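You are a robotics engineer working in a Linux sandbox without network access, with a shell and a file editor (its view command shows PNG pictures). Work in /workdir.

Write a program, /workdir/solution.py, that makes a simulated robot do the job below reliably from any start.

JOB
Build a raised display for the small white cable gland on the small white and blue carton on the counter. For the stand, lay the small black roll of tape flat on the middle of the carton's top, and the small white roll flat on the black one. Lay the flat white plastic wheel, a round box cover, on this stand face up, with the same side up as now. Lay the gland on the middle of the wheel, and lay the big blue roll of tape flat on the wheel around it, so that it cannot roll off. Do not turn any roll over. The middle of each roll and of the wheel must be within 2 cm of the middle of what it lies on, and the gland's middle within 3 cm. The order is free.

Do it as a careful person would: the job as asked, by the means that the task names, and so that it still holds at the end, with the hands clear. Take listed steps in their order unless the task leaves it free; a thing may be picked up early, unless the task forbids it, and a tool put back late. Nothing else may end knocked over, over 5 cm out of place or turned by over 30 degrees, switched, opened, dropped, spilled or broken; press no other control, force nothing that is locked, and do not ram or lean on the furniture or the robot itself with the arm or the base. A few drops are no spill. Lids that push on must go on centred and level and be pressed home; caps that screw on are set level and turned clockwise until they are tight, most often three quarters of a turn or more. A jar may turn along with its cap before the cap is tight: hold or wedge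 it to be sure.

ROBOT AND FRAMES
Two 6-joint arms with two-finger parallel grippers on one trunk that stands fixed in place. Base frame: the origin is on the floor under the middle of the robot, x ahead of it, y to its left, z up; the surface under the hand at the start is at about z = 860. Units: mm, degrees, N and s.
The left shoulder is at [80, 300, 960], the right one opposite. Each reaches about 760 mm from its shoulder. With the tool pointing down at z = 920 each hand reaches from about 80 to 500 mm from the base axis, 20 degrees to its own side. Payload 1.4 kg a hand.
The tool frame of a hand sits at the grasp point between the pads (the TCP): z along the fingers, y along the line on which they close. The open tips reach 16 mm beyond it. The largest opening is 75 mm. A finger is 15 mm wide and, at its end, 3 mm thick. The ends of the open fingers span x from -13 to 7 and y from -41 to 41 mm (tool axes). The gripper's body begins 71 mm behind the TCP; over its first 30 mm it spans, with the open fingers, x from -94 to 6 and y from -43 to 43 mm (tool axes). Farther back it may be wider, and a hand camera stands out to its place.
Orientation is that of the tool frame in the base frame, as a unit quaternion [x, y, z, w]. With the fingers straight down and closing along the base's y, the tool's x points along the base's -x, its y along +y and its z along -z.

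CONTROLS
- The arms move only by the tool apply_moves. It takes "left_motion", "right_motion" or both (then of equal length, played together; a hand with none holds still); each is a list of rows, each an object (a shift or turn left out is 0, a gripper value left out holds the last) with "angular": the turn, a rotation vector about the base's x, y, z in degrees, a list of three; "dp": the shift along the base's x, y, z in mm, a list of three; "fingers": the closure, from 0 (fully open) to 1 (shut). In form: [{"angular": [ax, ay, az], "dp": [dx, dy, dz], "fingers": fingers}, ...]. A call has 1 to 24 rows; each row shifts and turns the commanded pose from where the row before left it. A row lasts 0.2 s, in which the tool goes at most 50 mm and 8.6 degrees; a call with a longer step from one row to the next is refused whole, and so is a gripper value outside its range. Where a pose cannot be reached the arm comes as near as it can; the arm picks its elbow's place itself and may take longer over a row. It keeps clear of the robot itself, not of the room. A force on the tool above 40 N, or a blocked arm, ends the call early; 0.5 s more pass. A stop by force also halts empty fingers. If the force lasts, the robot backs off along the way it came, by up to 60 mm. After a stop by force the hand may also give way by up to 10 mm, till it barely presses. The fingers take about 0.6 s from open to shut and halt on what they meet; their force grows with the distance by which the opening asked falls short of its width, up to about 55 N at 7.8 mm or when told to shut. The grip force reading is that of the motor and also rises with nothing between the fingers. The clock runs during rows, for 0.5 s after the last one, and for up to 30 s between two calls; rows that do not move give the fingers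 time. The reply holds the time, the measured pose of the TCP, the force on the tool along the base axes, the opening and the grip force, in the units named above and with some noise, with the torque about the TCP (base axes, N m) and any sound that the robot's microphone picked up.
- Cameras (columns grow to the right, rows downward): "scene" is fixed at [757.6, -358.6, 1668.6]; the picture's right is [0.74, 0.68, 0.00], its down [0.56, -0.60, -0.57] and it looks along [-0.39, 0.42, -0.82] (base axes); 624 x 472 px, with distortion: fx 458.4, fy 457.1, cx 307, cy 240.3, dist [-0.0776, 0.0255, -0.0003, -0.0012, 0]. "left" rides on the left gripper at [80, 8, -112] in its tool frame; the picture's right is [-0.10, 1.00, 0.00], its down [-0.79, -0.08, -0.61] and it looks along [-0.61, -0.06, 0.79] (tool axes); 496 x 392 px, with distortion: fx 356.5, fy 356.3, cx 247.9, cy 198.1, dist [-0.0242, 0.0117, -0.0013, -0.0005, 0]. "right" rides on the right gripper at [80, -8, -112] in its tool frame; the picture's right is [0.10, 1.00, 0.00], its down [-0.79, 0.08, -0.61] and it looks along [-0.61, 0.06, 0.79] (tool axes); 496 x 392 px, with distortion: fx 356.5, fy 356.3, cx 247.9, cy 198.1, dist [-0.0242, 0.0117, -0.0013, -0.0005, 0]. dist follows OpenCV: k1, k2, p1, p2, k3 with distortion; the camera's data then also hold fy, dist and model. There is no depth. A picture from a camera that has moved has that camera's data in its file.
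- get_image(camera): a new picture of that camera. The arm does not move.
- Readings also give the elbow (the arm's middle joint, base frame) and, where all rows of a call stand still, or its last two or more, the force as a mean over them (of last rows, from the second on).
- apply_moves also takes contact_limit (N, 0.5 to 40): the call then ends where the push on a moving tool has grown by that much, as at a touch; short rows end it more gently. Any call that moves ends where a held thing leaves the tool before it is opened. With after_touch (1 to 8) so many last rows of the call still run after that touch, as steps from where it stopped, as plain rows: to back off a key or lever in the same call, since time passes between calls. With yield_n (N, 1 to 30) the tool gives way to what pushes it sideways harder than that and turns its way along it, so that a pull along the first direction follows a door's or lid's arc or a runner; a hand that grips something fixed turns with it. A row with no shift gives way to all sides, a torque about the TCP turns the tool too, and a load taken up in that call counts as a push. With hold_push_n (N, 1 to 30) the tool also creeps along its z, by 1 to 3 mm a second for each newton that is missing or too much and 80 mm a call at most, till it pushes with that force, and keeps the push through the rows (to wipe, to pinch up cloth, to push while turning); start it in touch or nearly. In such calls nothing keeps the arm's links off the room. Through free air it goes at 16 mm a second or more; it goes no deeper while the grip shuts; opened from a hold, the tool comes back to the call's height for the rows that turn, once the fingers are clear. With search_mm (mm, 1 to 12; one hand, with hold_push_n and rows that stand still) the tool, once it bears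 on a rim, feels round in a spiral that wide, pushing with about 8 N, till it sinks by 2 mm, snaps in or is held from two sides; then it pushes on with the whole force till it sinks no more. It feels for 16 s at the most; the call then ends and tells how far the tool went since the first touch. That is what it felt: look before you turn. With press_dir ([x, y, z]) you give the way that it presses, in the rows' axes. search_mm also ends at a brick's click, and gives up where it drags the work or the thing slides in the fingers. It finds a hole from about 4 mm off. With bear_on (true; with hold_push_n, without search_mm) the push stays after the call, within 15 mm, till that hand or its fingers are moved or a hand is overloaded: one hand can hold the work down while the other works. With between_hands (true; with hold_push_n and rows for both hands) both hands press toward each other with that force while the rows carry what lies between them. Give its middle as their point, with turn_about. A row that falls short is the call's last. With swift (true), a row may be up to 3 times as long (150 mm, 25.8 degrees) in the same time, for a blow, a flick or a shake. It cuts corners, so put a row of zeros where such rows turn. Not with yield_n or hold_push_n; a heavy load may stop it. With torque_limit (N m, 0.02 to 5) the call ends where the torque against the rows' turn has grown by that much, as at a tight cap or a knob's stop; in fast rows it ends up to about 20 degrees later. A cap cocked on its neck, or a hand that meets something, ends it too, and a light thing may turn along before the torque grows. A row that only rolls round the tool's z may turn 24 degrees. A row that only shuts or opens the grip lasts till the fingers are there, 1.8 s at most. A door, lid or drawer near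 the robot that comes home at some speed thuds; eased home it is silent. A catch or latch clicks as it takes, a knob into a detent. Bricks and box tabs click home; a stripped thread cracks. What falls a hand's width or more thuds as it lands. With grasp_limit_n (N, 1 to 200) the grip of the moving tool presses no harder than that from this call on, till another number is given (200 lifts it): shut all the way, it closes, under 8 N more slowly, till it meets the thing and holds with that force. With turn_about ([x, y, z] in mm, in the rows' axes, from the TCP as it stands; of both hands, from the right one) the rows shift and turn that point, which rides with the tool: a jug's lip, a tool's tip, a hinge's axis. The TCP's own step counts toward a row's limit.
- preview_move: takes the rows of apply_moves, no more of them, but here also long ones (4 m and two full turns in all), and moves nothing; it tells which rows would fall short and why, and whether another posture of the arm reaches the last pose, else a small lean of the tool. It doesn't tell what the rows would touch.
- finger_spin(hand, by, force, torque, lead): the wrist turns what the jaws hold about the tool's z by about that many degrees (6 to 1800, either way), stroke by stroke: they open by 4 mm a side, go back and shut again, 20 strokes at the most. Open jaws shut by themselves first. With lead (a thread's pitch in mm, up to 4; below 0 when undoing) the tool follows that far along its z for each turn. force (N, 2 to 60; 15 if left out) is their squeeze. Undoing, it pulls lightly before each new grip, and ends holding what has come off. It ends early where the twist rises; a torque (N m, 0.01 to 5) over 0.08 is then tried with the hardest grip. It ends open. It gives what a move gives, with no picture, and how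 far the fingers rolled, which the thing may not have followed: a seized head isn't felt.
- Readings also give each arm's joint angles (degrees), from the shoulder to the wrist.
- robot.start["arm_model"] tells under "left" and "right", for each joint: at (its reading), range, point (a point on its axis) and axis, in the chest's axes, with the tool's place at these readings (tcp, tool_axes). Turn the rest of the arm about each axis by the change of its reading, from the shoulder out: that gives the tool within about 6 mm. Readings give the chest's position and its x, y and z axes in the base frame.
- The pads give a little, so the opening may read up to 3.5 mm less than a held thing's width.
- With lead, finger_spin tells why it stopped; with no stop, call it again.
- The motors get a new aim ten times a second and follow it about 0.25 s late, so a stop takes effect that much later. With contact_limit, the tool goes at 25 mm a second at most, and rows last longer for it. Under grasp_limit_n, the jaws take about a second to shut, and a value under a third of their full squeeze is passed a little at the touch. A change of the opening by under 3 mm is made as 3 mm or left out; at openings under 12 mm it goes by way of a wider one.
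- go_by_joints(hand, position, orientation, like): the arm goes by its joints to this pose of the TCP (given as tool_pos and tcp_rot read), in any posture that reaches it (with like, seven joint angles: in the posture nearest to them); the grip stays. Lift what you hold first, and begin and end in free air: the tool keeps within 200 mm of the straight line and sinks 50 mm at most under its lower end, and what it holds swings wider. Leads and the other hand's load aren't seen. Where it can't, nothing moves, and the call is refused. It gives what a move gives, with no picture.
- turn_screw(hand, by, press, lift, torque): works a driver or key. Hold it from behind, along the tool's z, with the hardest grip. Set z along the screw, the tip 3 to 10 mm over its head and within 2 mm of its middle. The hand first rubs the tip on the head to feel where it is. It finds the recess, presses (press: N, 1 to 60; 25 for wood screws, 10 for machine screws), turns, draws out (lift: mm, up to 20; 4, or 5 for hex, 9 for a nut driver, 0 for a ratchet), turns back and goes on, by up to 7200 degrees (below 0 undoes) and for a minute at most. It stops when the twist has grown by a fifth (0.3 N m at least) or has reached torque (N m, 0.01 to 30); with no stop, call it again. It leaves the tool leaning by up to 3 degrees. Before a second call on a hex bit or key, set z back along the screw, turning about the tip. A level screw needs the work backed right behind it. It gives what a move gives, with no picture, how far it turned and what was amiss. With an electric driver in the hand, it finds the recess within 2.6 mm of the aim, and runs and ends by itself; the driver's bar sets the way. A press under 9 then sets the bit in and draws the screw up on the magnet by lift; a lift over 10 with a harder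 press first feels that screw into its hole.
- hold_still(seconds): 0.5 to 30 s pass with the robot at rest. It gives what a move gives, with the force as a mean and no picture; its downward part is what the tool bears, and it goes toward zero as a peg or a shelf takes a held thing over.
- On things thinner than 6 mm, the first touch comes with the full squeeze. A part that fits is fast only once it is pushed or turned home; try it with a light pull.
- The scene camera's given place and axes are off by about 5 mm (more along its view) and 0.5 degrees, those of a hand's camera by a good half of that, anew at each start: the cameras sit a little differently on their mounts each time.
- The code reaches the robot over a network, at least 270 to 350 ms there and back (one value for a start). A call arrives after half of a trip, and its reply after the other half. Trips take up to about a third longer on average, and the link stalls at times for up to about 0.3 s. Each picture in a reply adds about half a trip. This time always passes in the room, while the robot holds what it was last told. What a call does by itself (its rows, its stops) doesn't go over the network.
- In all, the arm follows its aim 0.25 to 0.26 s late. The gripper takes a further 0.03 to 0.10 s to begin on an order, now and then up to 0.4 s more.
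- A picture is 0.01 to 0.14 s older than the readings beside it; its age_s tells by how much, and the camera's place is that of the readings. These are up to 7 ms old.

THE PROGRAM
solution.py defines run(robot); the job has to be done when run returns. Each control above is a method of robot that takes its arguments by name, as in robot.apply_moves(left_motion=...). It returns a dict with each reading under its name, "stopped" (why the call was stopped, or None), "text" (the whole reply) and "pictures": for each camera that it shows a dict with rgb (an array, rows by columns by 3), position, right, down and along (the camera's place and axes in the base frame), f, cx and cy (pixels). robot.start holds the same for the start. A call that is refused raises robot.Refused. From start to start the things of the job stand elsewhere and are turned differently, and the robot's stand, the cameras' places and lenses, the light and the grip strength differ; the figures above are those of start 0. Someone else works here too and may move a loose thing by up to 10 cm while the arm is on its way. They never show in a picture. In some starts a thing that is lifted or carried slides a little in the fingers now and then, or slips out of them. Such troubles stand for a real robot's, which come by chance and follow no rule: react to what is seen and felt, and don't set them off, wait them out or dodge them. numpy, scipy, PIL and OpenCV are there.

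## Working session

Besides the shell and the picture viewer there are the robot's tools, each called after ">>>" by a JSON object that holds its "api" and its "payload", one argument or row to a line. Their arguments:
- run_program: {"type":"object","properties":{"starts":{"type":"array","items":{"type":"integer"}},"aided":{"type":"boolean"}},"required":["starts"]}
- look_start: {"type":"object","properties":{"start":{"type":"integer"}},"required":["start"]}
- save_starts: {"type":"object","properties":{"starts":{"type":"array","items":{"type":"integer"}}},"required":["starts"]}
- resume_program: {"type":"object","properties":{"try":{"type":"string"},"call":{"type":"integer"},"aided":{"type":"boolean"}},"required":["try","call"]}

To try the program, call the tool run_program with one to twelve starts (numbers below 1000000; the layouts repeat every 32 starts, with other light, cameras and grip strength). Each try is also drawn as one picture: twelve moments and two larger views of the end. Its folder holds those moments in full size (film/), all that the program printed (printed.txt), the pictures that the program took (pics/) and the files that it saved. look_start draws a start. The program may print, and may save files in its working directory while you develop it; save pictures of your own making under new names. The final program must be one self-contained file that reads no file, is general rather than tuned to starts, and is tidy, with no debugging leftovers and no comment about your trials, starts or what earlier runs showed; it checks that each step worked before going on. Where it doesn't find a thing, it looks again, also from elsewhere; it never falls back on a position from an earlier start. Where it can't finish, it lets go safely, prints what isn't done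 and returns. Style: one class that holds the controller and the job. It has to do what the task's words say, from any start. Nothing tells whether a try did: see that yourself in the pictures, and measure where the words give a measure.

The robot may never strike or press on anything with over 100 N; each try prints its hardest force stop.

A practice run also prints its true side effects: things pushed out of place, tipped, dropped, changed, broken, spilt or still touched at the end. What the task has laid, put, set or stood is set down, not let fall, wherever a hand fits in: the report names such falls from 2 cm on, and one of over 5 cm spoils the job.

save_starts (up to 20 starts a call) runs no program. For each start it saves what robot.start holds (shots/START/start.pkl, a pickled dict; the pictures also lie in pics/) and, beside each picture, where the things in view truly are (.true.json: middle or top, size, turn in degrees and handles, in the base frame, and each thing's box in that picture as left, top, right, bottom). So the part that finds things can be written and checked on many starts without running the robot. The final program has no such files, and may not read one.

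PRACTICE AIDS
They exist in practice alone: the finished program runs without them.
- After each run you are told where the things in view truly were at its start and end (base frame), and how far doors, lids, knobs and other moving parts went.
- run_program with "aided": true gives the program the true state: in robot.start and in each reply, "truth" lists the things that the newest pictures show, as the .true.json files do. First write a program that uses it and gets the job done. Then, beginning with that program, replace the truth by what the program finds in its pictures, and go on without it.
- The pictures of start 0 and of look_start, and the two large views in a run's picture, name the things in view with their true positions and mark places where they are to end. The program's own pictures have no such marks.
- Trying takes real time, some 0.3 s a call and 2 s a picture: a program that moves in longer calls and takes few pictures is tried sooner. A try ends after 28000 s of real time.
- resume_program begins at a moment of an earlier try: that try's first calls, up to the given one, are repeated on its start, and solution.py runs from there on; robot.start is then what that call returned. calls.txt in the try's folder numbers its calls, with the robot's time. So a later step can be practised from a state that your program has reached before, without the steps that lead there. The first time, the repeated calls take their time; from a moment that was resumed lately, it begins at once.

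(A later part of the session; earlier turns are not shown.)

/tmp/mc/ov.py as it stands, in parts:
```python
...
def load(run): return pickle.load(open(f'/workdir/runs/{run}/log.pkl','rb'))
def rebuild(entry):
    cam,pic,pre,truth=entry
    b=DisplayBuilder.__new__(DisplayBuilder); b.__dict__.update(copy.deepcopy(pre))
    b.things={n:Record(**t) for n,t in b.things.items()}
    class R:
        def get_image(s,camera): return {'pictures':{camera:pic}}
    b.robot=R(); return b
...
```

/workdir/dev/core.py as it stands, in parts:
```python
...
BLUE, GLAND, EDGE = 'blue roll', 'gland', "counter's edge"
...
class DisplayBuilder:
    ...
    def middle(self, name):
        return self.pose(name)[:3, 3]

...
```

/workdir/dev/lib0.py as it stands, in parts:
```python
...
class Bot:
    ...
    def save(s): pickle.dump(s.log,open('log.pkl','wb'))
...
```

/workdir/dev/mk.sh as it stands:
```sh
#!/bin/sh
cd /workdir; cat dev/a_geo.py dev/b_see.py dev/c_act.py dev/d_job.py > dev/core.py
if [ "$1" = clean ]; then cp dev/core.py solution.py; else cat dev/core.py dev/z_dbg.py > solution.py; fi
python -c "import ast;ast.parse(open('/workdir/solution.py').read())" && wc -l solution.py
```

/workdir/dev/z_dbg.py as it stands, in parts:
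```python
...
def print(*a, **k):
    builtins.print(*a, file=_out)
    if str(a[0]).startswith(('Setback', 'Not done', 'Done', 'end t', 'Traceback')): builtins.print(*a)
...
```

>>> {"api": "run_program", "payload": {
  "starts": [123,124,125,126,127,128,129,130,131]
}}

```text
start 123: the program ran to its end; ended at 582 s after 274 calls; force stops 0; side effects: white box/cap on the floor; white box/cap was dropped, not set down; picture: runs/030_start123/film.png
truly, at the start (base frame, mm): insulating tape middle [556.0, -20.0, 869.0], turned -55.0 degrees; network plug box middle [656.0, -72.0, 890.0], turned 97.0 degrees; insulating tape middle [431.0, 94.0, 869.0], turned -106.0 degrees; white junction box cover middle [470.0, -170.0, 863.0], turned -90.0 degrees; cable gland middle [618.0, 150.0, 870.0], turned -91.0 degrees; masking tape middle [693.0, -333.0, 872.0], turned -136.0 degrees; gland nut middle [588.0, 151.0, 868.0], turned -91.0 degrees; remote nine button middle [575.0, -468.0, 882.0], slid to -0.0 (shut 0.0, open 1.0); remote six button middle [588.0, -468.0, 882.0], slid to -0.0 (shut 0.0, open 1.0); remote control middle [605.0, -456.0, 871.0], turned -92.0 degrees; remote all views button middle [630.0, -457.0, 882.0], slid to -0.0 (shut 0.0, open 2.0); left cupboard left door middle [422.0, 292.0, 448.0], turned to 0.0 degrees (shut 0.0, open 95.0)
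truly, at the end (base frame, mm): 
truly, parts that move: remote nine button slides from 0 (shut) to 1 (open) mm: -0 at the start, -0 to -0 on the way, -0 at the end; remote six button slides from 0 (shut) to 1 (open) mm: -0 at the start, -0 to -0 on the way, -0 at the end; remote all views button slides from 0 (shut) to 2 (open) mm: -0 at the start, -0 to -0 on the way, -0 at the end; left cupboard left door turns from 0 (shut) to 95 (open) degrees: 0 at the start, 0 to 0 on the way, 0 at the end; remote rewind button slides from 0 (shut) to 1 (open) mm: -0 at the start, -0 to -0 on the way, -0 at the end; remote minus button slides from 0 (shut) to 1 (open) mm: -0 at the start, -0 to -0 on the way, -0 at the end; remote view button slides from 0 (shut) to 2 (open) mm: -0 at the start, -0 to -0 on the way, -0 at the end; remote power button slides from 0 (shut) to 2 (open) mm: -0 at the start, -0 to -0 on the way, -0 at the end
Setback: the wheel wasn't seen at the fingers.
Setback: the white roll wasn't found.
Setback: the white roll wasn't found.
Setback: the white roll wasn't found.
Not done: the wheel is not in its place on the white roll.
Not done: the blue roll is not in its place on the wheel.
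Not done: the gland is not in its place on the wheel.

start 124: the program ran to its end; ended at 529 s after 271 calls; force stops 0; side effects: none; picture: runs/030_start124/film.png
truly, at the start (base frame, mm): insulating tape middle [379.0, 10.0, 869.0], turned 87.0 degrees; network plug box middle [601.0, 9.0, 890.0], turned -163.0 degrees; insulating tape middle [494.0, 261.0, 869.0], turned -76.0 degrees; white junction box cover middle [420.0, -120.0, 863.0], turned -90.0 degrees; cable gland middle [568.0, 200.0, 870.0], turned -91.0 degrees; masking tape middle [645.0, -171.0, 872.0], turned 27.0 degrees; gland nut middle [538.0, 201.0, 868.0], turned -91.0 degrees; remote control middle [555.0, -406.0, 871.0], turned -92.0 degrees; remote all views button middle [580.0, -407.0, 882.0], slid to -0.0 (shut 0.0, open 2.0); left cupboard left door middle [372.0, 343.0, 448.0], turned to 0.0 degrees (shut 0.0, open 95.0)
truly, at the end (base frame, mm): insulating tape middle [605.0, 8.0, 929.0], turned 95.0 degrees; network plug box middle [601.0, 9.0, 890.0], turned -163.0 degrees; white junction box cover middle [606.0, 9.0, 961.0], turned -61.0 degrees; cable gland middle [614.0, 6.0, 975.0], turned -118.0 degrees; masking tape middle [605.0, 12.0, 977.0], turned 47.0 degrees; remote forward button middle [499.0, -417.0, 882.0], slid to -0.0 (shut 0.0, open 1.0); remote play button middle [499.0, -404.0, 882.0], slid to -0.0 (shut 0.0, open 1.0); remote plus button middle [512.0, -417.0, 882.0], slid to -0.0 (shut 0.0, open 1.0); remote zero button middle [512.0, -404.0, 882.0], slid to -0.0 (shut 0.0, open 1.0); remote nine button middle [525.0, -418.0, 882.0], slid to -0.0 (shut 0.0, open 1.0); remote eight button middle [525.0, -405.0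, 882.0], slid to -0.0 (shut 0.0, open 1.0); remote six button middle [538.0, -418.0, 882.0], slid to -0.0 (shut 0.0, open 1.0); remote three button middle [551.0, -419.0, 882.0], slid to -0.0 (shut 0.0, open 1.0); remote control middle [555.0, -406.0, 871.0], turned -92.0 degrees; remote all views button middle [580.0, -407.0, 882.0], slid to -0.0 (shut 0.0, open 2.0); remote view button middle [610.0, -419.0, 882.0], slid to -0.0 (shut 0.0, open 2.0)
truly, parts that move: remote all views button slides from 0 (shut) to 2 (open) mm: -0 at the start, -0 to -0 on the way, -0 at the end; left cupboard left door turns from 0 (shut) to 95 (open) degrees: 0 at the start, 0 to 0 on the way, 0 at the end; first dome camera eyeball turns from 0 (shut) to 75 (open) degrees: 40 at the start, 40 to 40 on the way, 40 at the end; remote view button slides from 0 (shut) to 2 (open) mm: -0 at the start, -0 to -0 on the way, -0 at the end; remote power button slides from 0 (shut) to 2 (open) mm: -0 at the start, -0 to -0 on the way, -0 at the end; remote rewind button slides from 0 (shut) to 1 (open) mm: -0 at the start, -0 to -0 on the way, -0 at the end; remote minus button slides from 0 (shut) to 1 (open) mm: -0 at the start, -0 to -0 on the way, -0 at the end; remote seven button slides from 0 (shut) to 1 (open) mm: -0 at the start, -0 to -0 on the way, -0 at the end
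Setback: the black roll wasn't where it had been seen.
Done. Off the middle: black roll 4 mm, white roll 2 mm, wheel 2 mm, blue roll 2 mm, gland 3 mm.

start 125: the program ran to its end; ended at 626 s after 299 calls; force stops 0; side effects: none; picture: runs/030_start125/film.png
truly, at the start (base frame, mm): insulating tape middle [421.0, 59.0, 869.0], turned 21.0 degrees; network plug box middle [624.0, -60.0, 890.0], turned -18.0 degrees; insulating tape middle [521.0, 285.0, 869.0], turned -16.0 degrees; white junction box cover middle [470.0, -120.0, 863.0], turned -90.0 degrees; cable gland middle [618.0, 200.0, 870.0], turned -91.0 degrees; masking tape middle [668.0, -279.0, 872.0], turned 43.0 degrees; remote rewind button middle [549.0, -391.0, 882.0], slid to -0.0 (shut 0.0, open 1.0); remote play button middle [549.0, -404.0, 882.0], slid to -0.0 (shut 0.0, open 1.0); remote minus button middle [562.0, -392.0, 882.0], slid to -0.0 (shut 0.0, open 1.0); remote forward button middle [549.0, -417.0, 882.0], slid to -0.0 (shut 0.0, open 1.0); remote zero button middle [562.0, -404.0, 882.0], slid to -0.0 (shut 0.0, open 1.0); remote seven button middle [575.0, -392.0, 882.0], slid to -0.0 (shut 0.0, open 1.0); remote plus button middle [562.0, -417.0, 882.0], slid to -0.0 (shut 0.0, open 1.0); remote eight button middle [575.0, -405.0, 882.0], slid to -0.0 (shut 0.0, open 1.0); remote four button middle [588.0, -392.0, 882.0], slid to -0.0 (shut 0.0, open 1.0); remote nine button middle [575.0, -418.0, 882.0], slid to -0.0 (shut 0.0, open 1.0)
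truly, at the end (base frame, mm): network plug box middle [624.0, -60.0, 890.0], turned -18.0 degrees; white junction box cover middle [627.0, -59.0, 961.0], turned -65.0 degrees; cable gland middle [636.0, -64.0, 974.0], turned -122.0 degrees; masking tape middle [630.0, -59.0, 977.0], turned 71.0 degrees; remote forward button middle [549.0, -417.0, 882.0], slid to -0.0 (shut 0.0, open 1.0); remote play button middle [549.0, -404.0, 882.0], slid to -0.0 (shut 0.0, open 1.0); remote rewind button middle [549.0, -391.0, 882.0], slid to -0.0 (shut 0.0, open 1.0); remote plus button middle [562.0, -417.0, 882.0], slid to -0.0 (shut 0.0, open 1.0); remote zero button middle [562.0, -404.0, 882.0], slid to -0.0 (shut 0.0, open 1.0); remote minus button middle [562.0, -392.0, 882.0], slid to -0.0 (shut 0.0, open 1.0); remote nine button middle [575.0, -418.0, 882.0], slid to -0.0 (shut 0.0, open 1.0); remote eight button middle [575.0, -405.0, 882.0], slid to -0.0 (shut 0.0, open 1.0); remote seven button middle [575.0, -392.0, 882.0], slid to -0.0 (shut 0.0, open 1.0); remote six button middle [588.0, -418.0, 882.0], slid to -0.0 (shut 0.0, open 1.0); remote five button middle [588.0, -405.0, 882.0], slid to -0.0 (shut 0.0, open 1.0); remote four button middle [588.0, -392.0, 882.0], slid to -0.0 (shut 0.0, open 1.0)
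truly, parts that move: remote rewind button slides from 0 (shut) to 1 (open) mm: -0 at the start, -0 to -0 on the way, -0 at the end; remote play button slides from 0 (shut) to 1 (open) mm: -0 at the start, -0 to -0 on the way, -0 at the end; remote minus button slides from 0 (shut) to 1 (open) mm: -0 at the start, -0 to -0 on the way, -0 at the end; remote forward button slides from 0 (shut) to 1 (open) mm: -0 at the start, -0 to -0 on the way, -0 at the end; remote zero button slides from 0 (shut) to 1 (open) mm: -0 at the start, -0 to -0 on the way, -0 at the end; remote seven button slides from 0 (shut) to 1 (open) mm: -0 at the start, -0 to -0 on the way, -0 at the end; remote plus button slides from 0 (shut) to 1 (open) mm: -0 at the start, -0 to -0 on the way, -0 at the end; remote eight button slides from 0 (shut) to 1 (open) mm: -0 at the start, -0 to -0 on the way, -0 at the end
Setback: the black roll wasn't where it had been seen.
Done. Off the middle: black roll 3 mm, white roll 5 mm, wheel 4 mm, blue roll 3 mm, gland 5 mm.

start 126: the program ran to its end; ended at 480 s after 249 calls; force stops 0; side effects: none; picture: runs/030_start126/film.png
truly, at the start (base frame, mm): insulating tape middle [421.0, -13.0, 869.0], turned 33.0 degrees; network plug box middle [681.0, -35.0, 890.0], turned 134.0 degrees; insulating tape middle [477.0, 248.0, 869.0], turned 114.0 degrees; white junction box cover middle [470.0, -170.0, 863.0], turned -90.0 degrees; cable gland middle [618.0, 150.0, 870.0], turned -91.0 degrees; masking tape middle [645.0, -231.0, 872.0], turned -106.0 degrees; remote rewind button middle [549.0, -441.0, 882.0], slid to -0.0 (shut 0.0, open 1.0); remote play button middle [549.0, -454.0, 882.0], slid to -0.0 (shut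 0.0, open 1.0); remote minus button middle [562.0, -442.0, 882.0], slid to -0.0 (shut 0.0, open 1.0); remote forward button middle [549.0, -467.0, 882.0], slid to -0.0 (shut 0.0, open 1.0); remote zero button middle [562.0, -454.0, 882.0], slid to -0.0 (shut 0.0, open 1.0); remote seven button middle [575.0, -442.0, 882.0], slid to -0.0 (shut 0.0, open 1.0); remote plus button middle [562.0, -467.0, 882.0], slid to -0.0 (shut 0.0, open 1.0); remote eight button middle [575.0, -455.0, 882.0], slid to -0.0 (shut 0.0, open 1.0); remote four button middle [588.0, -442.0, 882.0], slid to -0.0 (shut 0.0, open 1.0); gland nut middle [588.0, 151.0, 868.0], turned -91.0 degrees
truly, at the end (base frame, mm): network plug box middle [681.0, -35.0, 890.0], turned 134.0 degrees; white junction box cover middle [683.0, -33.0, 961.0], turned -87.0 degrees; cable gland middle [695.0, -41.0, 974.0], turned -119.0 degrees; masking tape middle [683.0, -33.0, 977.0], turned -70.0 degrees; remote forward button middle [549.0, -467.0, 882.0], slid to -0.0 (shut 0.0, open 1.0); remote play button middle [549.0, -454.0, 882.0], slid to -0.0 (shut 0.0, open 1.0); remote rewind button middle [549.0, -441.0, 882.0], slid to -0.0 (shut 0.0, open 1.0); remote plus button middle [562.0, -467.0, 882.0], slid to -0.0 (shut 0.0, open 1.0); remote zero button middle [562.0, -454.0, 882.0], slid to -0.0 (shut 0.0, open 1.0); remote minus button middle [562.0, -442.0, 882.0], slid to -0.0 (shut 0.0, open 1.0); remote nine button middle [575.0, -468.0, 882.0], slid to -0.0 (shut 0.0, open 1.0); remote eight button middle [575.0, -455.0, 882.0], slid to -0.0 (shut 0.0, open 1.0); remote seven button middle [575.0, -442.0, 882.0], slid to -0.0 (shut 0.0, open 1.0); remote six button middle [588.0, -468.0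, 882.0], slid to -0.0 (shut 0.0, open 1.0); remote five button middle [588.0, -455.0, 882.0], slid to -0.0 (shut 0.0, open 1.0); remote four button middle [588.0, -442.0, 882.0], slid to -0.0 (shut 0.0, open 1.0)
truly, parts that move: remote rewind button slides from 0 (shut) to 1 (open) mm: -0 at the start, -0 to -0 on the way, -0 at the end; remote play button slides from 0 (shut) to 1 (open) mm: -0 at the start, -0 to -0 on the way, -0 at the end; remote minus button slides from 0 (shut) to 1 (open) mm: -0 at the start, -0 to -0 on the way, -0 at the end; remote forward button slides from 0 (shut) to 1 (open) mm: -0 at the start, -0 to -0 on the way, -0 at the end; remote zero button slides from 0 (shut) to 1 (open) mm: -0 at the start, -0 to -0 on the way, -0 at the end; remote seven button slides from 0 (shut) to 1 (open) mm: -0 at the start, -0 to -0 on the way, -0 at the end; remote plus button slides from 0 (shut) to 1 (open) mm: -0 at the start, -0 to -0 on the way, -0 at the end; remote eight button slides from 0 (shut) to 1 (open) mm: -0 at the start, -0 to -0 on the way, -0 at the end
Done. Off the middle: black roll 2 mm, white roll 3 mm, wheel 1 mm, blue roll 1 mm, gland 6 mm.

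start 127: the program ran to its end; ended at 489 s after 258 calls; force stops 0; side effects: none; picture: runs/030_start127/film.png
truly, at the start (base frame, mm): insulating tape middle [452.0, 184.0, 869.0], turned -86.0 degrees; network plug box middle [605.0, 97.0, 890.0], turned 146.0 degrees; insulating tape middle [446.0, 324.0, 869.0], turned -107.0 degrees; white junction box cover middle [420.0, -70.0, 863.0], turned -90.0 degrees; cable gland middle [568.0, 250.0, 870.0], turned -91.0 degrees; masking tape middle [636.0, -61.0, 872.0], turned -85.0 degrees; gland nut middle [538.0, 251.0, 868.0], turned -91.0 degrees; remote control middle [555.0, -356.0, 871.0], turned -92.0 degrees; remote all views button middle [580.0, -357.0, 882.0], slid to -0.0 (shut 0.0, open 2.0); remote power button middle [610.0, -347.0, 882.0], slid to -0.0 (shut 0.0, open 2.0); remote view button middle [610.0, -369.0, 882.0], slid to -0.0 (shut 0.0, open 2.0); left cupboard left door middle [372.0, 392.0, 448.0], turned to 0.0 degrees (shut 0.0, open 95.0)
truly, at the end (base frame, mm): network plug box middle [605.0, 97.0, 890.0], turned 146.0 degrees; white junction box cover middle [608.0, 96.0, 961.0], turned -54.0 degrees; cable gland middle [614.0, 93.0, 974.0], turned -110.0 degrees; masking tape middle [607.0, 96.0, 977.0], turned -59.0 degrees; remote control middle [555.0, -356.0, 871.0], turned -92.0 degrees; remote all views button middle [580.0, -357.0, 882.0], slid to -0.0 (shut 0.0, open 2.0); remote view button middle [610.0, -369.0, 882.0], slid to -0.0 (shut 0.0, open 2.0); remote power button middle [610.0, -347.0, 882.0], slid to -0.0 (shut 0.0, open 2.0); first dome camera eyeball middle [-118.0, -652.0, 994.0], turned to 40.0 degrees (shut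 0.0, open 75.0); first dome camera hood middle [-118.0, -652.0, 994.0], turned -90.0 degrees; first dome camera middle [-118.0, -652.0, 953.0], turned -90.0 degrees; first camera lead middle [-160.0, -514.0, 948.0]; first dome camera lens barrel middle [-135.0, -655.0, 1015.0], turned to -0.0 degrees (shut -175.0, open 175.0); large recorder middle [592.0, -770.0, 903.0], turned -90.0 degrees
truly, parts that move: remote all views button slides from 0 (shut) to 2 (open) mm: -0 at the start, -0 to -0 on the way, -0 at the end; remote power button slides from 0 (shut) to 2 (open) mm: -0 at the start, -0 to -0 on the way, -0 at the end; remote view button slides from 0 (shut) to 2 (open) mm: -0 at the start, -0 to -0 on the way, -0 at the end; left cupboard left door turns from 0 (shut) to 95 (open) degrees: 0 at the start, 0 to 0 on the way, 0 at the end; first dome camera eyeball turns from 0 (shut) to 75 (open) degrees: 40 at the start, 40 to 40 on the way, 40 at the end; first dome camera lens barrel turns from -175 (shut) to 175 (open) degrees: -0 at the start, -0 to -0 on the way, -0 at the end; remote rewind button slides from 0 (shut) to 1 (open) mm: -0 at the start, -0 to -0 on the way, -0 at the end; remote zero button slides from 0 (shut) to 1 (open) mm: -0 at the start, -0 to -0 on the way, -0 at the end
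Done. Off the middle: black roll 4 mm, white roll 2 mm, wheel 3 mm, blue roll 1 mm, gland 0 mm.

start 128: the program ran to its end; ended at 608 s after 337 calls; force stops 0; side effects: none; picture: runs/030_start128/film.png
truly, at the start (base frame, mm): insulating tape middle [471.0, 24.0, 869.0], turned -74.0 degrees; network plug box middle [624.0, 101.0, 890.0], turned 54.0 degrees; insulating tape middle [523.0, 299.0, 869.0], turned 131.0 degrees; white junction box cover middle [470.0, -120.0, 863.0], turned -90.0 degrees; cable gland middle [618.0, 200.0, 870.0], turned -91.0 degrees; masking tape middle [659.0, -71.0, 872.0], turned 176.0 degrees; gland nut middle [588.0, 201.0, 868.0], turned -91.0 degrees; remote control middle [605.0, -406.0, 871.0], turned -92.0 degrees; remote all views button middle [630.0, -407.0, 882.0], slid to -0.0 (shut 0.0, open 2.0); left cupboard left door middle [422.0, 342.0, 448.0], turned to 0.0 degrees (shut 0.0, open 95.0)
truly, at the end (base frame, mm): insulating tape middle [630.0, 100.0, 929.0], turned -61.0 degrees; network plug box middle [624.0, 101.0, 890.0], turned 55.0 degrees; white junction box cover middle [631.0, 99.0, 961.0], turned -55.0 degrees; cable gland middle [639.0, 97.0, 974.0], turned -109.0 degrees; masking tape middle [631.0, 101.0, 977.0], turned -152.0 degrees; remote forward button middle [549.0, -417.0, 882.0], slid to -0.0 (shut 0.0, open 1.0); remote plus button middle [562.0, -417.0, 882.0], slid to -0.0 (shut 0.0, open 1.0); remote control middle [605.0, -406.0, 871.0], turned -92.0 degrees; first camera lead middle [-110.0, -564.0, 948.0]; first dome camera eyeball middle [-68.0, -702.0, 994.0], turned to 40.0 degrees (shut 0.0, open 75.0); first dome camera hood middle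 [-68.0, -702.0, 994.0], turned -90.0 degrees; first dome camera middle [-68.0, -702.0, 953.0], turned -90.0 degrees; remote all views button middle [630.0, -407.0, 882.0], slid to -0.0 (shut 0.0, open 2.0); first dome camera lens barrel middle [-85.0, -705.0, 1015.0], turned to -0.0 degrees (shut -175.0, open 175.0); second camera power socket middle [-24.0, -834.0, 950.0], turned -160.0 degrees; first camera lead splitter middle [-178.0, -511.0, 950.0], turned -75.0 degrees
truly, parts that move: remote all views button slides from 0 (shut) to 2 (open) mm: -0 at the start, -0 to -0 on the way, -0 at the end; left cupboard left door turns from 0 (shut) to 95 (open) degrees: 0 at the start, 0 to 0 on the way, 0 at the end; first dome camera eyeball turns from 0 (shut) to 75 (open) degrees: 40 at the start, 40 to 40 on the way, 40 at the end; first dome camera lens barrel turns from -175 (shut) to 175 (open) degrees: -0 at the start, -0 to -0 on the way, -0 at the end; left cupboard right door turns from 0 (shut) to 95 (open) degrees: 0 at the start, 0 to 0 on the way, 0 at the end; remote rewind button slides from 0 (shut) to 1 (open) mm: -0 at the start, -0 to -0 on the way, -0 at the end; remote minus button slides from 0 (shut) to 1 (open) mm: -0 at the start, -0 to -0 on the way, -0 at the end; remote forward button slides from 0 (shut) to 1 (open) mm: -0 at the start, -0 to -0 on the way, -0 at the end
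Done. Off the middle: black roll 6 mm, white roll 3 mm, wheel 4 mm, blue roll 1 mm, gland 3 mm.

start 129: the program ran to its end; ended at 559 s after 293 calls; force stops 0; side effects: none; picture: runs/030_start129/film.png
truly, at the start (base frame, mm): insulating tape middle [619.0, 119.0, 869.0], turned -112.0 degrees; network plug box middle [676.0, -4.0, 890.0], turned 166.0 degrees; insulating tape middle [514.0, 247.0, 869.0], turned -42.0 degrees; white junction box cover middle [520.0, -120.0, 863.0], turned -90.0 degrees; cable gland middle [668.0, 200.0, 870.0], turned -91.0 degrees; masking tape middle [680.0, -218.0, 872.0], turned 92.0 degrees; remote rewind button middle [599.0, -391.0, 882.0], slid to -0.0 (shut 0.0, open 1.0); remote play button middle [599.0, -404.0, 882.0], slid to -0.0 (shut 0.0, open 1.0); remote forward button middle [599.0, -417.0, 882.0], slid to -0.0 (shut 0.0, open 1.0); remote minus button middle [612.0, -392.0, 882.0], slid to -0.0 (shut 0.0, open 1.0); remote zero button middle [612.0, -404.0, 882.0], slid to -0.0 (shut 0.0, open 1.0); remote plus button middle [612.0, -417.0, 882.0], slid to -0.0 (shut 0.0, open 1.0); remote seven button middle [625.0, -392.0, 882.0], slid to -0.0 (shut 0.0, open 1.0); remote eight button middle [625.0, -405.0, 882.0], slid to -0.0 (shut 0.0, open 1.0); remote nine button middle [625.0, -418.0, 882.0], slid to -0.0 (shut 0.0, open 1.0); gland nut middle [638.0, 201.0, 868.0], turned -91.0 degrees
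truly, at the end (base frame, mm): insulating tape middle [679.0, -6.0, 929.0], turned -120.0 degrees; network plug box middle [676.0, -4.0, 890.0], turned 166.0 degrees; white junction box cover middle [677.0, -4.0, 961.0], turned -101.0 degrees; cable gland middle [690.0, -10.0, 975.0], turned -118.0 degrees; masking tape middle [678.0, -4.0, 977.0], turned 123.0 degrees; remote forward button middle [599.0, -417.0, 882.0], slid to -0.0 (shut 0.0, open 1.0); remote play button middle [599.0, -404.0, 882.0], slid to -0.0 (shut 0.0, open 1.0); remote rewind button middle [599.0, -391.0, 882.0], slid to -0.0 (shut 0.0, open 1.0); remote plus button middle [612.0, -417.0, 882.0], slid to -0.0 (shut 0.0, open 1.0); remote zero button middle [612.0, -404.0, 882.0], slid to -0.0 (shut 0.0, open 1.0); remote minus button middle [612.0, -392.0, 882.0], slid to -0.0 (shut 0.0, open 1.0); remote nine button middle [625.0, -418.0, 882.0], slid to -0.0 (shut 0.0, open 1.0); remote eight button middle [625.0, -405.0, 882.0], slid to -0.0 (shut 0.0, open 1.0); remote seven button middle [625.0, -392.0, 882.0], slid to -0.0 (shut 0.0, open 1.0); remote six button middle [638.0, -418.0, 882.0], slid to -0.0 (shut 0.0, open 1.0); remote five button middle [638.0, -405.0, 882.0], slid to -0.0 (shut 0.0, open 1.0)
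truly, parts that move: remote rewind button slides from 0 (shut) to 1 (open) mm: -0 at the start, -0 to -0 on the way, -0 at the end; remote play button slides from 0 (shut) to 1 (open) mm: -0 at the start, -0 to -0 on the way, -0 at the end; remote forward button slides from 0 (shut) to 1 (open) mm: -0 at the start, -0 to -0 on the way, -0 at the end; remote minus button slides from 0 (shut) to 1 (open) mm: -0 at the start, -0 to -0 on the way, -0 at the end; remote zero button slides from 0 (shut) to 1 (open) mm: -0 at the start, -0 to -0 on the way, -0 at the end; remote plus button slides from 0 (shut) to 1 (open) mm: -0 at the start, -0 to -0 on the way, -0 at the end; remote seven button slides from 0 (shut) to 1 (open) mm: -0 at the start, -0 to -0 on the way, -0 at the end; remote eight button slides from 0 (shut) to 1 (open) mm: -0 at the start, -0 to -0 on the way, -0 at the end
Done. Off the middle: black roll 4 mm, white roll 1 mm, wheel 3 mm, blue roll 2 mm, gland 8 mm.

start 130: the program ran to its end; ended at 461 s after 244 calls; force stops 0; side effects: none; picture: runs/030_start130/film.png
truly, at the start (base frame, mm): insulating tape middle [474.0, 46.0, 869.0], turned -146.0 degrees; network plug box middle [581.0, 24.0, 890.0], turned -85.0 degrees; insulating tape middle [455.0, 187.0, 869.0], turned 12.0 degrees; white junction box cover middle [420.0, -120.0, 863.0], turned -90.0 degrees; cable gland middle [568.0, 200.0, 870.0], turned -91.0 degrees; masking tape middle [581.0, -168.0, 872.0], turned -153.0 degrees; remote rewind button middle [499.0, -391.0, 882.0], slid to -0.0 (shut 0.0, open 1.0); remote play button middle [499.0, -404.0, 882.0], slid to -0.0 (shut 0.0, open 1.0); remote minus button middle [512.0, -392.0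, 882.0], slid to -0.0 (shut 0.0, open 1.0); remote forward button middle [499.0, -417.0, 882.0], slid to -0.0 (shut 0.0, open 1.0); remote zero button middle [512.0, -404.0, 882.0], slid to -0.0 (shut 0.0, open 1.0); remote seven button middle [525.0, -392.0, 882.0], slid to -0.0 (shut 0.0, open 1.0); remote plus button middle [512.0, -417.0, 882.0], slid to -0.0 (shut 0.0, open 1.0); remote eight button middle [525.0, -405.0, 882.0], slid to -0.0 (shut 0.0, open 1.0); remote four button middle [538.0, -392.0, 882.0], slid to -0.0 (shut 0.0, open 1.0); gland nut middle [538.0, 201.0, 868.0], turned -91.0 degrees
truly, at the end (base frame, mm): network plug box middle [581.0, 24.0, 890.0], turned -85.0 degrees; white junction box cover middle [586.0, 25.0, 961.0], turned -67.0 degrees; cable gland middle [592.0, 20.0, 974.0], turned -118.0 degrees; masking tape middle [583.0, 25.0, 977.0], turned -114.0 degrees; remote forward button middle [499.0, -417.0, 882.0], slid to -0.0 (shut 0.0, open 1.0); remote play button middle [499.0, -404.0, 882.0], slid to -0.0 (shut 0.0, open 1.0); remote rewind button middle [499.0, -391.0, 882.0], slid to -0.0 (shut 0.0, open 1.0); remote plus button middle [512.0, -417.0, 882.0], slid to -0.0 (shut 0.0, open 1.0); remote zero button middle [512.0, -404.0, 882.0], slid to -0.0 (shut 0.0, open 1.0); remote minus button middle [512.0, -392.0, 882.0], slid to -0.0 (shut 0.0, open 1.0); remote nine button middle [525.0, -418.0, 882.0], slid to -0.0 (shut 0.0, open 1.0); remote eight button middle [525.0, -405.0, 882.0], slid to -0.0 (shut 0.0, open 1.0); remote seven button middle [525.0, -392.0, 882.0], slid to -0.0 (shut 0.0, open 1.0); remote six button middle [538.0, -418.0, 882.0], slid to -0.0 (shut 0.0, open 1.0); remote five button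 middle [538.0, -405.0, 882.0], slid to -0.0 (shut 0.0, open 1.0); remote four button middle [538.0, -392.0, 882.0], slid to -0.0 (shut 0.0, open 1.0)
truly, parts that move: remote rewind button slides from 0 (shut) to 1 (open) mm: -0 at the start, -0 to -0 on the way, -0 at the end; remote play button slides from 0 (shut) to 1 (open) mm: -0 at the start, -0 to -0 on the way, -0 at the end; remote minus button slides from 0 (shut) to 1 (open) mm: -0 at the start, -0 to -0 on the way, -0 at the end; remote forward button slides from 0 (shut) to 1 (open) mm: -0 at the start, -0 to -0 on the way, -0 at the end; remote zero button slides from 0 (shut) to 1 (open) mm: -0 at the start, -0 to -0 on the way, -0 at the end; remote seven button slides from 0 (shut) to 1 (open) mm: -0 at the start, -0 to -0 on the way, -0 at the end; remote plus button slides from 0 (shut) to 1 (open) mm: -0 at the start, -0 to -0 on the way, -0 at the end; remote eight button slides from 0 (shut) to 1 (open) mm: -0 at the start, -0 to -0 on the way, -0 at the end
Done. Off the middle: black roll 4 mm, white roll 3 mm, wheel 5 mm, blue roll 1 mm, gland 2 mm.

start 131: the program ran to its end; ended at 465 s after 245 calls; force stops 0; side effects: none; picture: runs/030_start131/film.png
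truly, at the start (base frame, mm): insulating tape middle [529.0, 107.0, 869.0], turned 126.0 degrees; network plug box middle [626.0, -6.0, 890.0], turned -167.0 degrees; insulating tape middle [441.0, 287.0, 869.0], turned 130.0 degrees; white junction box cover middle [420.0, -70.0, 863.0], turned -90.0 degrees; cable gland middle [568.0, 250.0, 870.0], turned -91.0 degrees; masking tape middle [665.0, -239.0, 872.0], turned 171.0 degrees; remote rewind button middle [499.0, -341.0, 882.0], slid to -0.0 (shut 0.0, open 1.0); remote play button middle [499.0, -354.0, 882.0], slid to -0.0 (shut 0.0, open 1.0); remote forward button middle [499.0, -367.0, 882.0], slid to -0.0 (shut 0.0, open 1.0); remote minus button middle [512.0, -342.0, 882.0], slid to -0.0 (shut 0.0, open 1.0); remote zero button middle [512.0, -354.0, 882.0], slid to -0.0 (shut 0.0, open 1.0); remote plus button middle [512.0, -367.0, 882.0], slid to -0.0 (shut 0.0, open 1.0); remote seven button middle [525.0, -342.0, 882.0], slid to -0.0 (shut 0.0, open 1.0); remote eight button middle [525.0, -355.0, 882.0], slid to -0.0 (shut 0.0, open 1.0); remote nine button middle [525.0, -368.0, 882.0], slid to -0.0 (shut 0.0, open 1.0); remote four button middle [538.0, -342.0, 882.0], slid to -0.0 (shut 0.0, open 1.0)
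truly, at the end (base frame, mm): insulating tape middle [628.0, -7.0, 929.0], turned 113.0 degrees; network plug box middle [626.0, -6.0, 890.0], turned -167.0 degrees; white junction box cover middle [628.0, -7.0, 961.0], turned -61.0 degrees; cable gland middle [640.0, -12.0, 974.0], turned -118.0 degrees; masking tape middle [629.0, -5.0, 977.0], turned -156.0 degrees; remote forward button middle [499.0, -367.0, 882.0], slid to -0.0 (shut 0.0, open 1.0); remote play button middle [499.0, -354.0, 882.0], slid to -0.0 (shut 0.0, open 1.0); remote plus button middle [512.0, -367.0, 882.0], slid to -0.0 (shut 0.0, open 1.0); remote rewind button middle [499.0, -341.0, 882.0], slid to -0.0 (shut 0.0, open 1.0); remote zero button middle [512.0, -354.0, 882.0], slid to -0.0 (shut 0.0, open 1.0); remote nine button middle [525.0, -368.0, 882.0], slid to -0.0 (shut 0.0, open 1.0); remote minus button middle [512.0, -342.0, 882.0], slid to -0.0 (shut 0.0, open 1.0); remote eight button middle [525.0, -355.0, 882.0], slid to -0.0 (shut 0.0, open 1.0); remote six button middle [538.0, -368.0, 882.0], slid to -0.0 (shut 0.0, open 1.0); remote seven button middle [525.0, -342.0, 882.0], slid to -0.0 (shut 0.0, open 1.0); remote five button middle [538.0, -355.0, 882.0], slid to -0.0 (shut 0.0, open 1.0)
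truly, parts that move: remote rewind button slides from 0 (shut) to 1 (open) mm: -0 at the start, -0 to -0 on the way, -0 at the end; remote play button slides from 0 (shut) to 1 (open) mm: -0 at the start, -0 to -0 on the way, -0 at the end; remote forward button slides from 0 (shut) to 1 (open) mm: -0 at the start, -0 to -0 on the way, -0 at the end; remote minus button slides from 0 (shut) to 1 (open) mm: -0 at the start, -0 to -0 on the way, -0 at the end; remote zero button slides from 0 (shut) to 1 (open) mm: -0 at the start, -0 to -0 on the way, -0 at the end; remote plus button slides from 0 (shut) to 1 (open) mm: -0 at the start, -0 to -0 on the way, -0 at the end; remote seven button slides from 0 (shut) to 1 (open) mm: -0 at the start, -0 to -0 on the way, -0 at the end; remote eight button slides from 0 (shut) to 1 (open) mm: -0 at the start, -0 to -0 on the way, -0 at the end
Done. Off the middle: black roll 2 mm, white roll 2 mm, wheel 3 mm, blue roll 2 mm, gland 5 mm.
```

View /workdir/runs/030_start123/film.png

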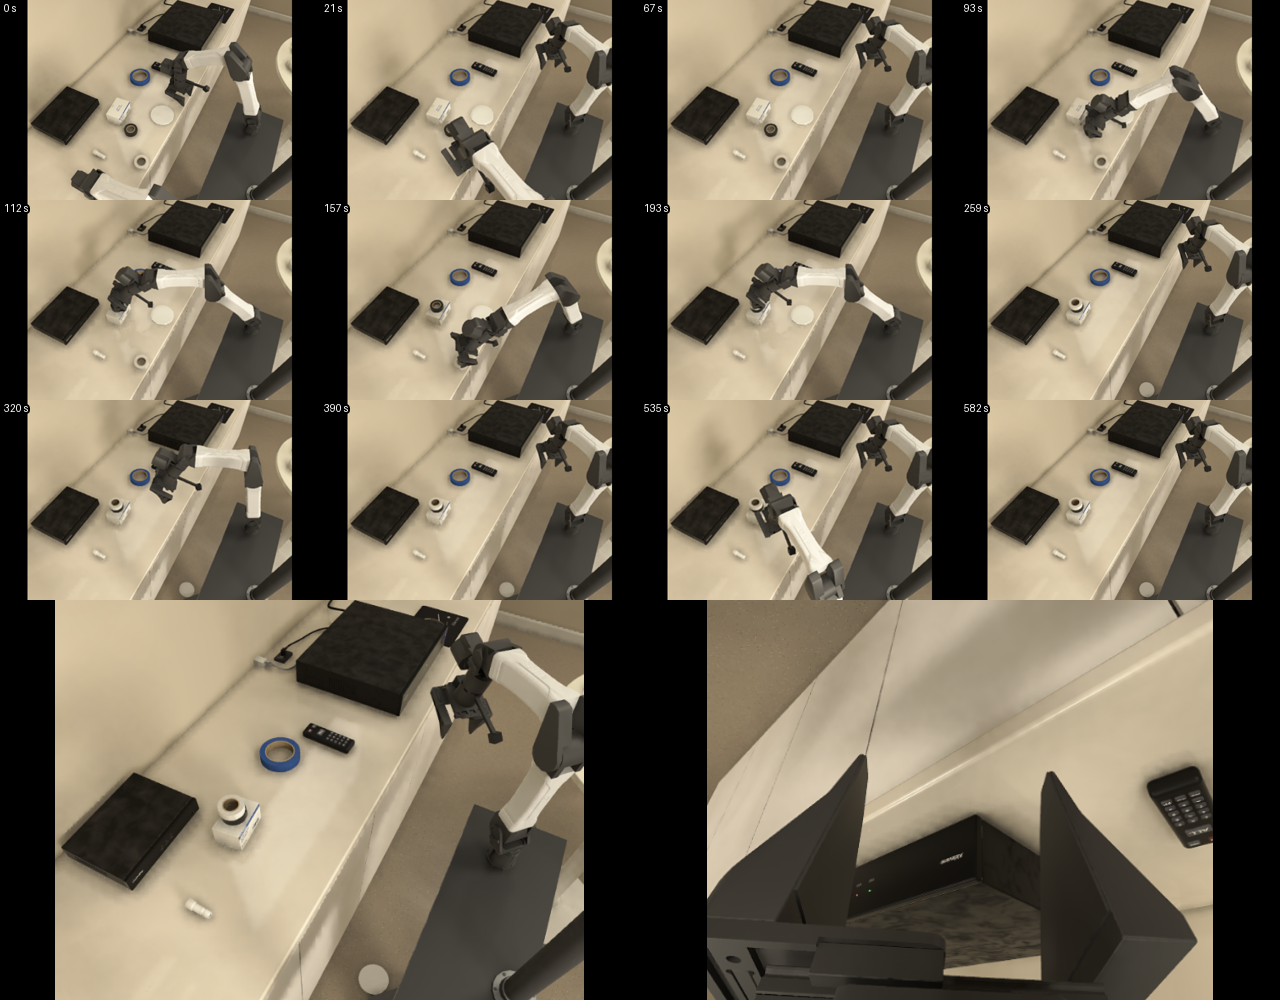

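```bash
cd /workdir; python - <<'E'
import glob, os, json
r='030_start123'
fs=[f for f in sorted(glob.glob(f'runs/{r}/pics/*.json')) if not os.path.basename(f).startswith('000')]
it=iter(fs); out=[]
for l in open(f'runs/{r}/calls.txt'):
    n,t,_,k=l.split()
    if int(n)>175: break
    if k=='get_image':
        f=next(it); p=json.load(open(f))['position']
        out.append(f'{n}:{t}[{os.path.basename(f)[:5]}'+('' if 'scene' in f else '@%d,%d,%d'%tuple(p))+']')
print(' '.join(out))
E
```

```text
5:12.1[007_s] 7:21.6[010_l@266,196,1082] 9:25.3[012_l@354,118,1073] 11:28.2[015_l@399,93,1085] 13:32.2[017_l@345,17,1085] 18:49.2[024_r@305,-53,1082] 20:52.8[027_r@397,-119,1082] 22:55.9[029_r@437,-169,1064] 24:61.1[032_r@380,-360,1081] 30:79.3[040_r@438,-98,930] 47:105.8[062_s] 48:106.7[063_r@525,-133,986] 56:117.2[072_s] 57:118.1[073_r@527,-135,963] 70:137.4[088_r@526,-134,1018] 73:145.9[092_s] 77:158.4[097_r@340,-13,932] 86:176.5[107_s] 87:177.5[108_r@531,-134,1013] 91:182.9[112_s] 92:184.0[113_r@533,-133,987] 105:203.3[127_r@526,-134,1039] 108:211.8[131_s] 112:220.5[135_r@434,-184,1006] 120:232.5[144_r@407,-184,969] 123:237.1[148_r@378,-183,969] 126:241.8[151_r@346,-184,970] 129:246.5[154_r@315,-184,969] 130:247.5[155_s] 135:259.5[160_s] 137:264.5[162_r@192,-256,1079] 139:269.8[164_s] 141:275.5[166_l@350,226,1078] 143:279.1[168_l@211,245,1078] 145:283.6[170_l@412,227,1069] 147:287.3[173_l@340,334,1075] 149:290.8[175_l@191,328,1080] 151:294.8[177_l@404,335,1071] 153:299.4[179_l@374,112,1080] 155:303.3[182_l@250,133,1079] 157:307.4[184_l@437,118,1072] 161:320.5[189_r@344,-225,1081] 163:324.3[191_r@210,-247,1078] 165:328.5[193_r@412,-226,1070] 167:332.3[195_r@337,-332,1079] 169:335.9[197_r@186,-326,1082] 171:340.4[200_r@399,-333,1071] 173:345.8[202_s] 175:351.5[204_l@350,226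,1078]
```

```bash
cd /workdir; dev/mk.sh; echo "MOST_MOVES = 3" >> solution.py; python - <<'E'
from PIL import Image
fs=['007_scene','017_left','032_right','144_right','148_right','151_right']
im=Image.new('RGB',(3*420,2*332))
for i,f in enumerate(fs): im.paste(Image.open(f'/workdir/runs/030_start123/pics/{f}.png').resize((420,332),Image.LANCZOS),(i%3*420,i//3*332))
im.save('/workdir/viz/slips.png')
E
```

```text
1530 solution.py
```

View /workdir/viz/slips.png

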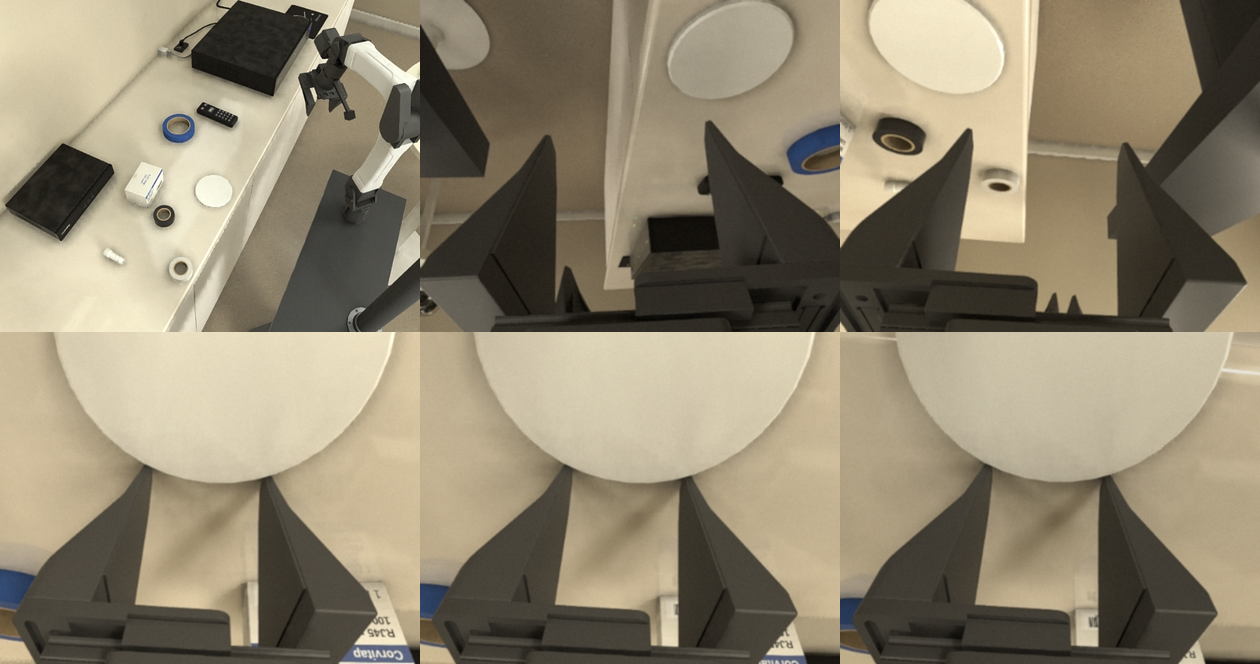

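>>> {"api": "run_program", "payload": {
  "starts": [123],
  "aided": true
}}

```text
start 123: the program ran to its end; ended at 251 s after 118 calls; force stops 0; side effects: none; picture: runs/031_start123/film.png
truly, at the start (base frame, mm): insulating tape middle [556.0, -20.0, 869.0], turned -55.0 degrees; network plug box middle [656.0, -72.0, 890.0], turned 97.0 degrees; insulating tape middle [431.0, 94.0, 869.0], turned -106.0 degrees; white junction box cover middle [470.0, -170.0, 863.0], turned -90.0 degrees; cable gland middle [618.0, 150.0, 870.0], turned -91.0 degrees; masking tape middle [693.0, -333.0, 872.0], turned -136.0 degrees; gland nut middle [588.0, 151.0, 868.0], turned -91.0 degrees; remote nine button middle [575.0, -468.0, 882.0], slid to -0.0 (shut 0.0, open 1.0); remote six button middle [588.0, -468.0, 882.0], slid to -0.0 (shut 0.0, open 1.0); remote control middle [605.0, -456.0, 871.0], turned -92.0 degrees; remote all views button middle [630.0, -457.0, 882.0], slid to -0.0 (shut 0.0, open 2.0); left cupboard left door middle [422.0, 292.0, 448.0], turned to 0.0 degrees (shut 0.0, open 95.0)
truly, at the end (base frame, mm): insulating tape middle [660.0, -70.0, 929.0], turned -64.0 degrees; network plug box middle [656.0, -72.0, 890.0], turned 97.0 degrees; insulating tape middle [661.0, -71.0, 948.0], turned -131.0 degrees; white junction box cover middle [470.0, -170.0, 863.0], turned -90.0 degrees; cable gland middle [618.0, 150.0, 870.0], turned -91.0 degrees; masking tape middle [693.0, -333.0, 872.0], turned -136.0 degrees; remote forward button middle [549.0, -467.0, 882.0], slid to -0.0 (shut 0.0, open 1.0); remote play button middle [549.0, -454.0, 882.0], slid to -0.0 (shut 0.0, open 1.0); remote rewind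 button middle [549.0, -441.0, 882.0], slid to -0.0 (shut 0.0, open 1.0); remote plus button middle [562.0, -467.0, 882.0], slid to -0.0 (shut 0.0, open 1.0); remote zero button middle [562.0, -454.0, 882.0], slid to -0.0 (shut 0.0, open 1.0); remote minus button middle [562.0, -442.0, 882.0], slid to -0.0 (shut 0.0, open 1.0); remote nine button middle [575.0, -468.0, 882.0], slid to -0.0 (shut 0.0, open 1.0); remote eight button middle [575.0, -455.0, 882.0], slid to -0.0 (shut 0.0, open 1.0); remote seven button middle [575.0, -442.0, 882.0], slid to -0.0 (shut 0.0, open 1.0); remote six button middle [588.0, -468.0, 882.0], slid to -0.0 (shut 0.0, open 1.0)
truly, parts that move: remote nine button slides from 0 (shut) to 1 (open) mm: -0 at the start, -0 to -0 on the way, -0 at the end; remote six button slides from 0 (shut) to 1 (open) mm: -0 at the start, -0 to -0 on the way, -0 at the end; remote all views button slides from 0 (shut) to 2 (open) mm: -0 at the start, -0 to -0 on the way, -0 at the end; left cupboard left door turns from 0 (shut) to 95 (open) degrees: 0 at the start, 0 to 0 on the way, 0 at the end; remote rewind button slides from 0 (shut) to 1 (open) mm: -0 at the start, -0 to -0 on the way, -0 at the end; remote minus button slides from 0 (shut) to 1 (open) mm: -0 at the start, -0 to -0 on the way, -0 at the end; remote view button slides from 0 (shut) to 2 (open) mm: -0 at the start, -0 to -0 on the way, -0 at the end; remote power button slides from 0 (shut) to 2 (open) mm: -0 at the start, -0 to -0 on the way, -0 at the end
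Setback: the white roll slipped out of the fingers.
Not done: the wheel is not in its place on the white roll.
Not done: the blue roll is not in its place on the wheel.
Not done: the gland is not in its place on the wheel.
end t250 calls 118 cpu 20
```

```bash
cd /workdir; grep "^  #" runs/031_start123/detail.txt | cut -c1-150 | head -12; cat dev/ov.py; python - <<'E'
import sys; sys.path.insert(0,'dev')
from ov import *
L=load('031_start123')
for i in (1,5,9,len(L)-1):
    b=rebuild(L,i) if rebuild.__code__.co_argcount==2 else rebuild(L[i])
    b=b[0] if isinstance(b,tuple) else b
    print(i,b.middle(EDGE), np.sqrt(np.diag(b.cover)[b.slot[EDGE]]))
E
```

```text
  #0 c5 s ed+.99/.7 bu+.86/1.0(4,0,1) bk+.83/1.0(3,-1,0) ca+.84/1.0(4,-1,-0) wt+.79/1.0(3,-1,0) wh+.75/1.0(3,-1,0) gl+.75/1.0(-3,-0,-1) 3.7s
  #1 c7 l bu-.00/.3 bk+.80/1.0(3,-1,0) ca+.79/1.0(3,-1,-0) wt+.79/1.0(3,0,1) wh+.66/.8(3,-0,1) 0.8s
  #2 c9 l bu-.43/.7 bk+.82/1.0(3,-1,0) ca+.78/1.0(4,-1,-0) wh+.70/.7(3,-1,1) gl+.67/.2(4,0,-0) 0.8s
  #3 c11 l bu+.83/1.0(5,-1,1) ca+.81/.9(4,-1,-0) wh+.97/.2(3,-2,1) 0.4s
  #4 c13 l ed-.18/.3 bu+.78/.5(5,-1,1) wh+.85/1.0(3,-2,1) 0.3s
  #5 c18 r ed-.09/.2 bk+.79/.9(3,-1,0) wt+.85/1.0(1,-1,1) gl+.69/.9(3,0,-0) 0.7s
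  #6 c20 r bk+.83/1.0(3,-1,0) ca+.88/.9(4,-1,-0) wt+.90/.4(1,-1,1) gl-.52/.5 2.3s
  #7 c22 r bk+.85/.6(3,-1,0) ca+.83/1.0(3,-1,-0) gl+.61/.8(3,0,-0) 0.5s
  #8 c24 r ed-.06/.8 bk+.81/1.0(3,-0,1) wt+.71/1.0(2,0,1) wh+.85/.8(2,-1,0) gl+.51/.5(-7,-3,-1) 0.6s
  #9 c30 r bk+.83/1.0(3,-0,1) ca+.81/.5(4,-0,-0) gl+.59/1.0(1,-2,-0) 0.5s
  #10 c42 s ed-.98/.7 bk+.82/.2(4,-2,-0) ca+.78/.6(4,-1,-0) wt+.79/1.0(2,-0,1) wh+.76/1.0(2,-2,0) gl+.74/1.0(3,0,-0) 0.4s
  #11 c43 r bk+.76/1.0(2,-1,1) ca+.85/.7(4,-1,-0) 0.4s
"""overlay: python dev/ov.py RUN idx idx ... -> viz/ov.png"""
import sys,pickle,copy; sys.path.insert(0,'/workdir/dev')
from core import *
np.set_printoptions(precision=1,suppress=True,linewidth=200)
def load(run): return pickle.load(open(f'/workdir/runs/{run}/log.pkl','rb'))
def rebuild(entry):
    cam,pic,pre,truth=entry
    b=DisplayBuilder.__new__(DisplayBuilder); b.__dict__.update(copy.deepcopy(pre))
    b.things={n:Record(**t) for n,t in b.things.items()}
    class R:
        def get_image(s,camera): return {'pictures':{camera:pic}}
    b.robot=R(); return b
def draw(b,v,pic,S=2,marks=True):
    im=cv2.resize(pic['rgb'][...,::-1].copy(),None,fx=S,fy=S,interpolation=cv2.INTER_CUBIC)
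    if not marks: return im
    C=inv(b.camera(v))
    def dots(P,c):
        for p in project(v,carry(C,P)): cv2.circle(im,(int((p[0]+.5)*S),int((p[1]+.5)*S)),1,c,-1)
    for n in b.things:
        m=b.model(v,n)
        if m: dots(carry(b.pose(n),m.points),(0,200,0) if n in v.seen else (0,0,255))
    if v.camera in SIDE:
        m=b.model(v,v.camera)
        if m: dots(carry(b.hand(v.camera),m.points),(0,255,255))
        dots(carry(b.hand(v.camera),np.vstack([(FINGER_POINTS+[0,b.gap[v.camera]/2,0])*[1,s,1] for s in(-1,1)])),(255,0,255))
    return im
if __name__=='__main__':
    L=load(sys.argv[1]);ims=[]
    for a in sys.argv[2:]:
        marks=not a.endswith('n');i=int(a.rstrip('n'))
        b=rebuild(L[i]);v=b.look(L[i][0]);im=draw(b,v,L[i][1],2,marks);cv2.putText(im,a,(5,25),0,.8,(0,0,255),2)
        ims.append(cv2.resize(im,(992,784),interpolation=cv2.INTER_AREA))
    if len(ims)%2 and len(ims)>1: ims.append(ims[0]*0)
    out=ims[0] if len(ims)==1 else np.vstack([np.hstack(ims[i:i+2]) for i in range(0,len(ims),2)])
    cv2.imwrite('/workdir/viz/ov.png',out)
1 [314.  -0. 860.] [12.1  0.   0.3  0.1  0.1  0.3]
5 [312.9  -0.  860. ] [12.1  0.   0.3  0.1  0.1  0.3]
9 [312.9  -0.  860. ] [12.1  0.   0.3  0.1  0.1  0.3]
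25 [311.8  -0.  860. ] [12.1  0.   0.3  0.1  0.1  0.2]
```

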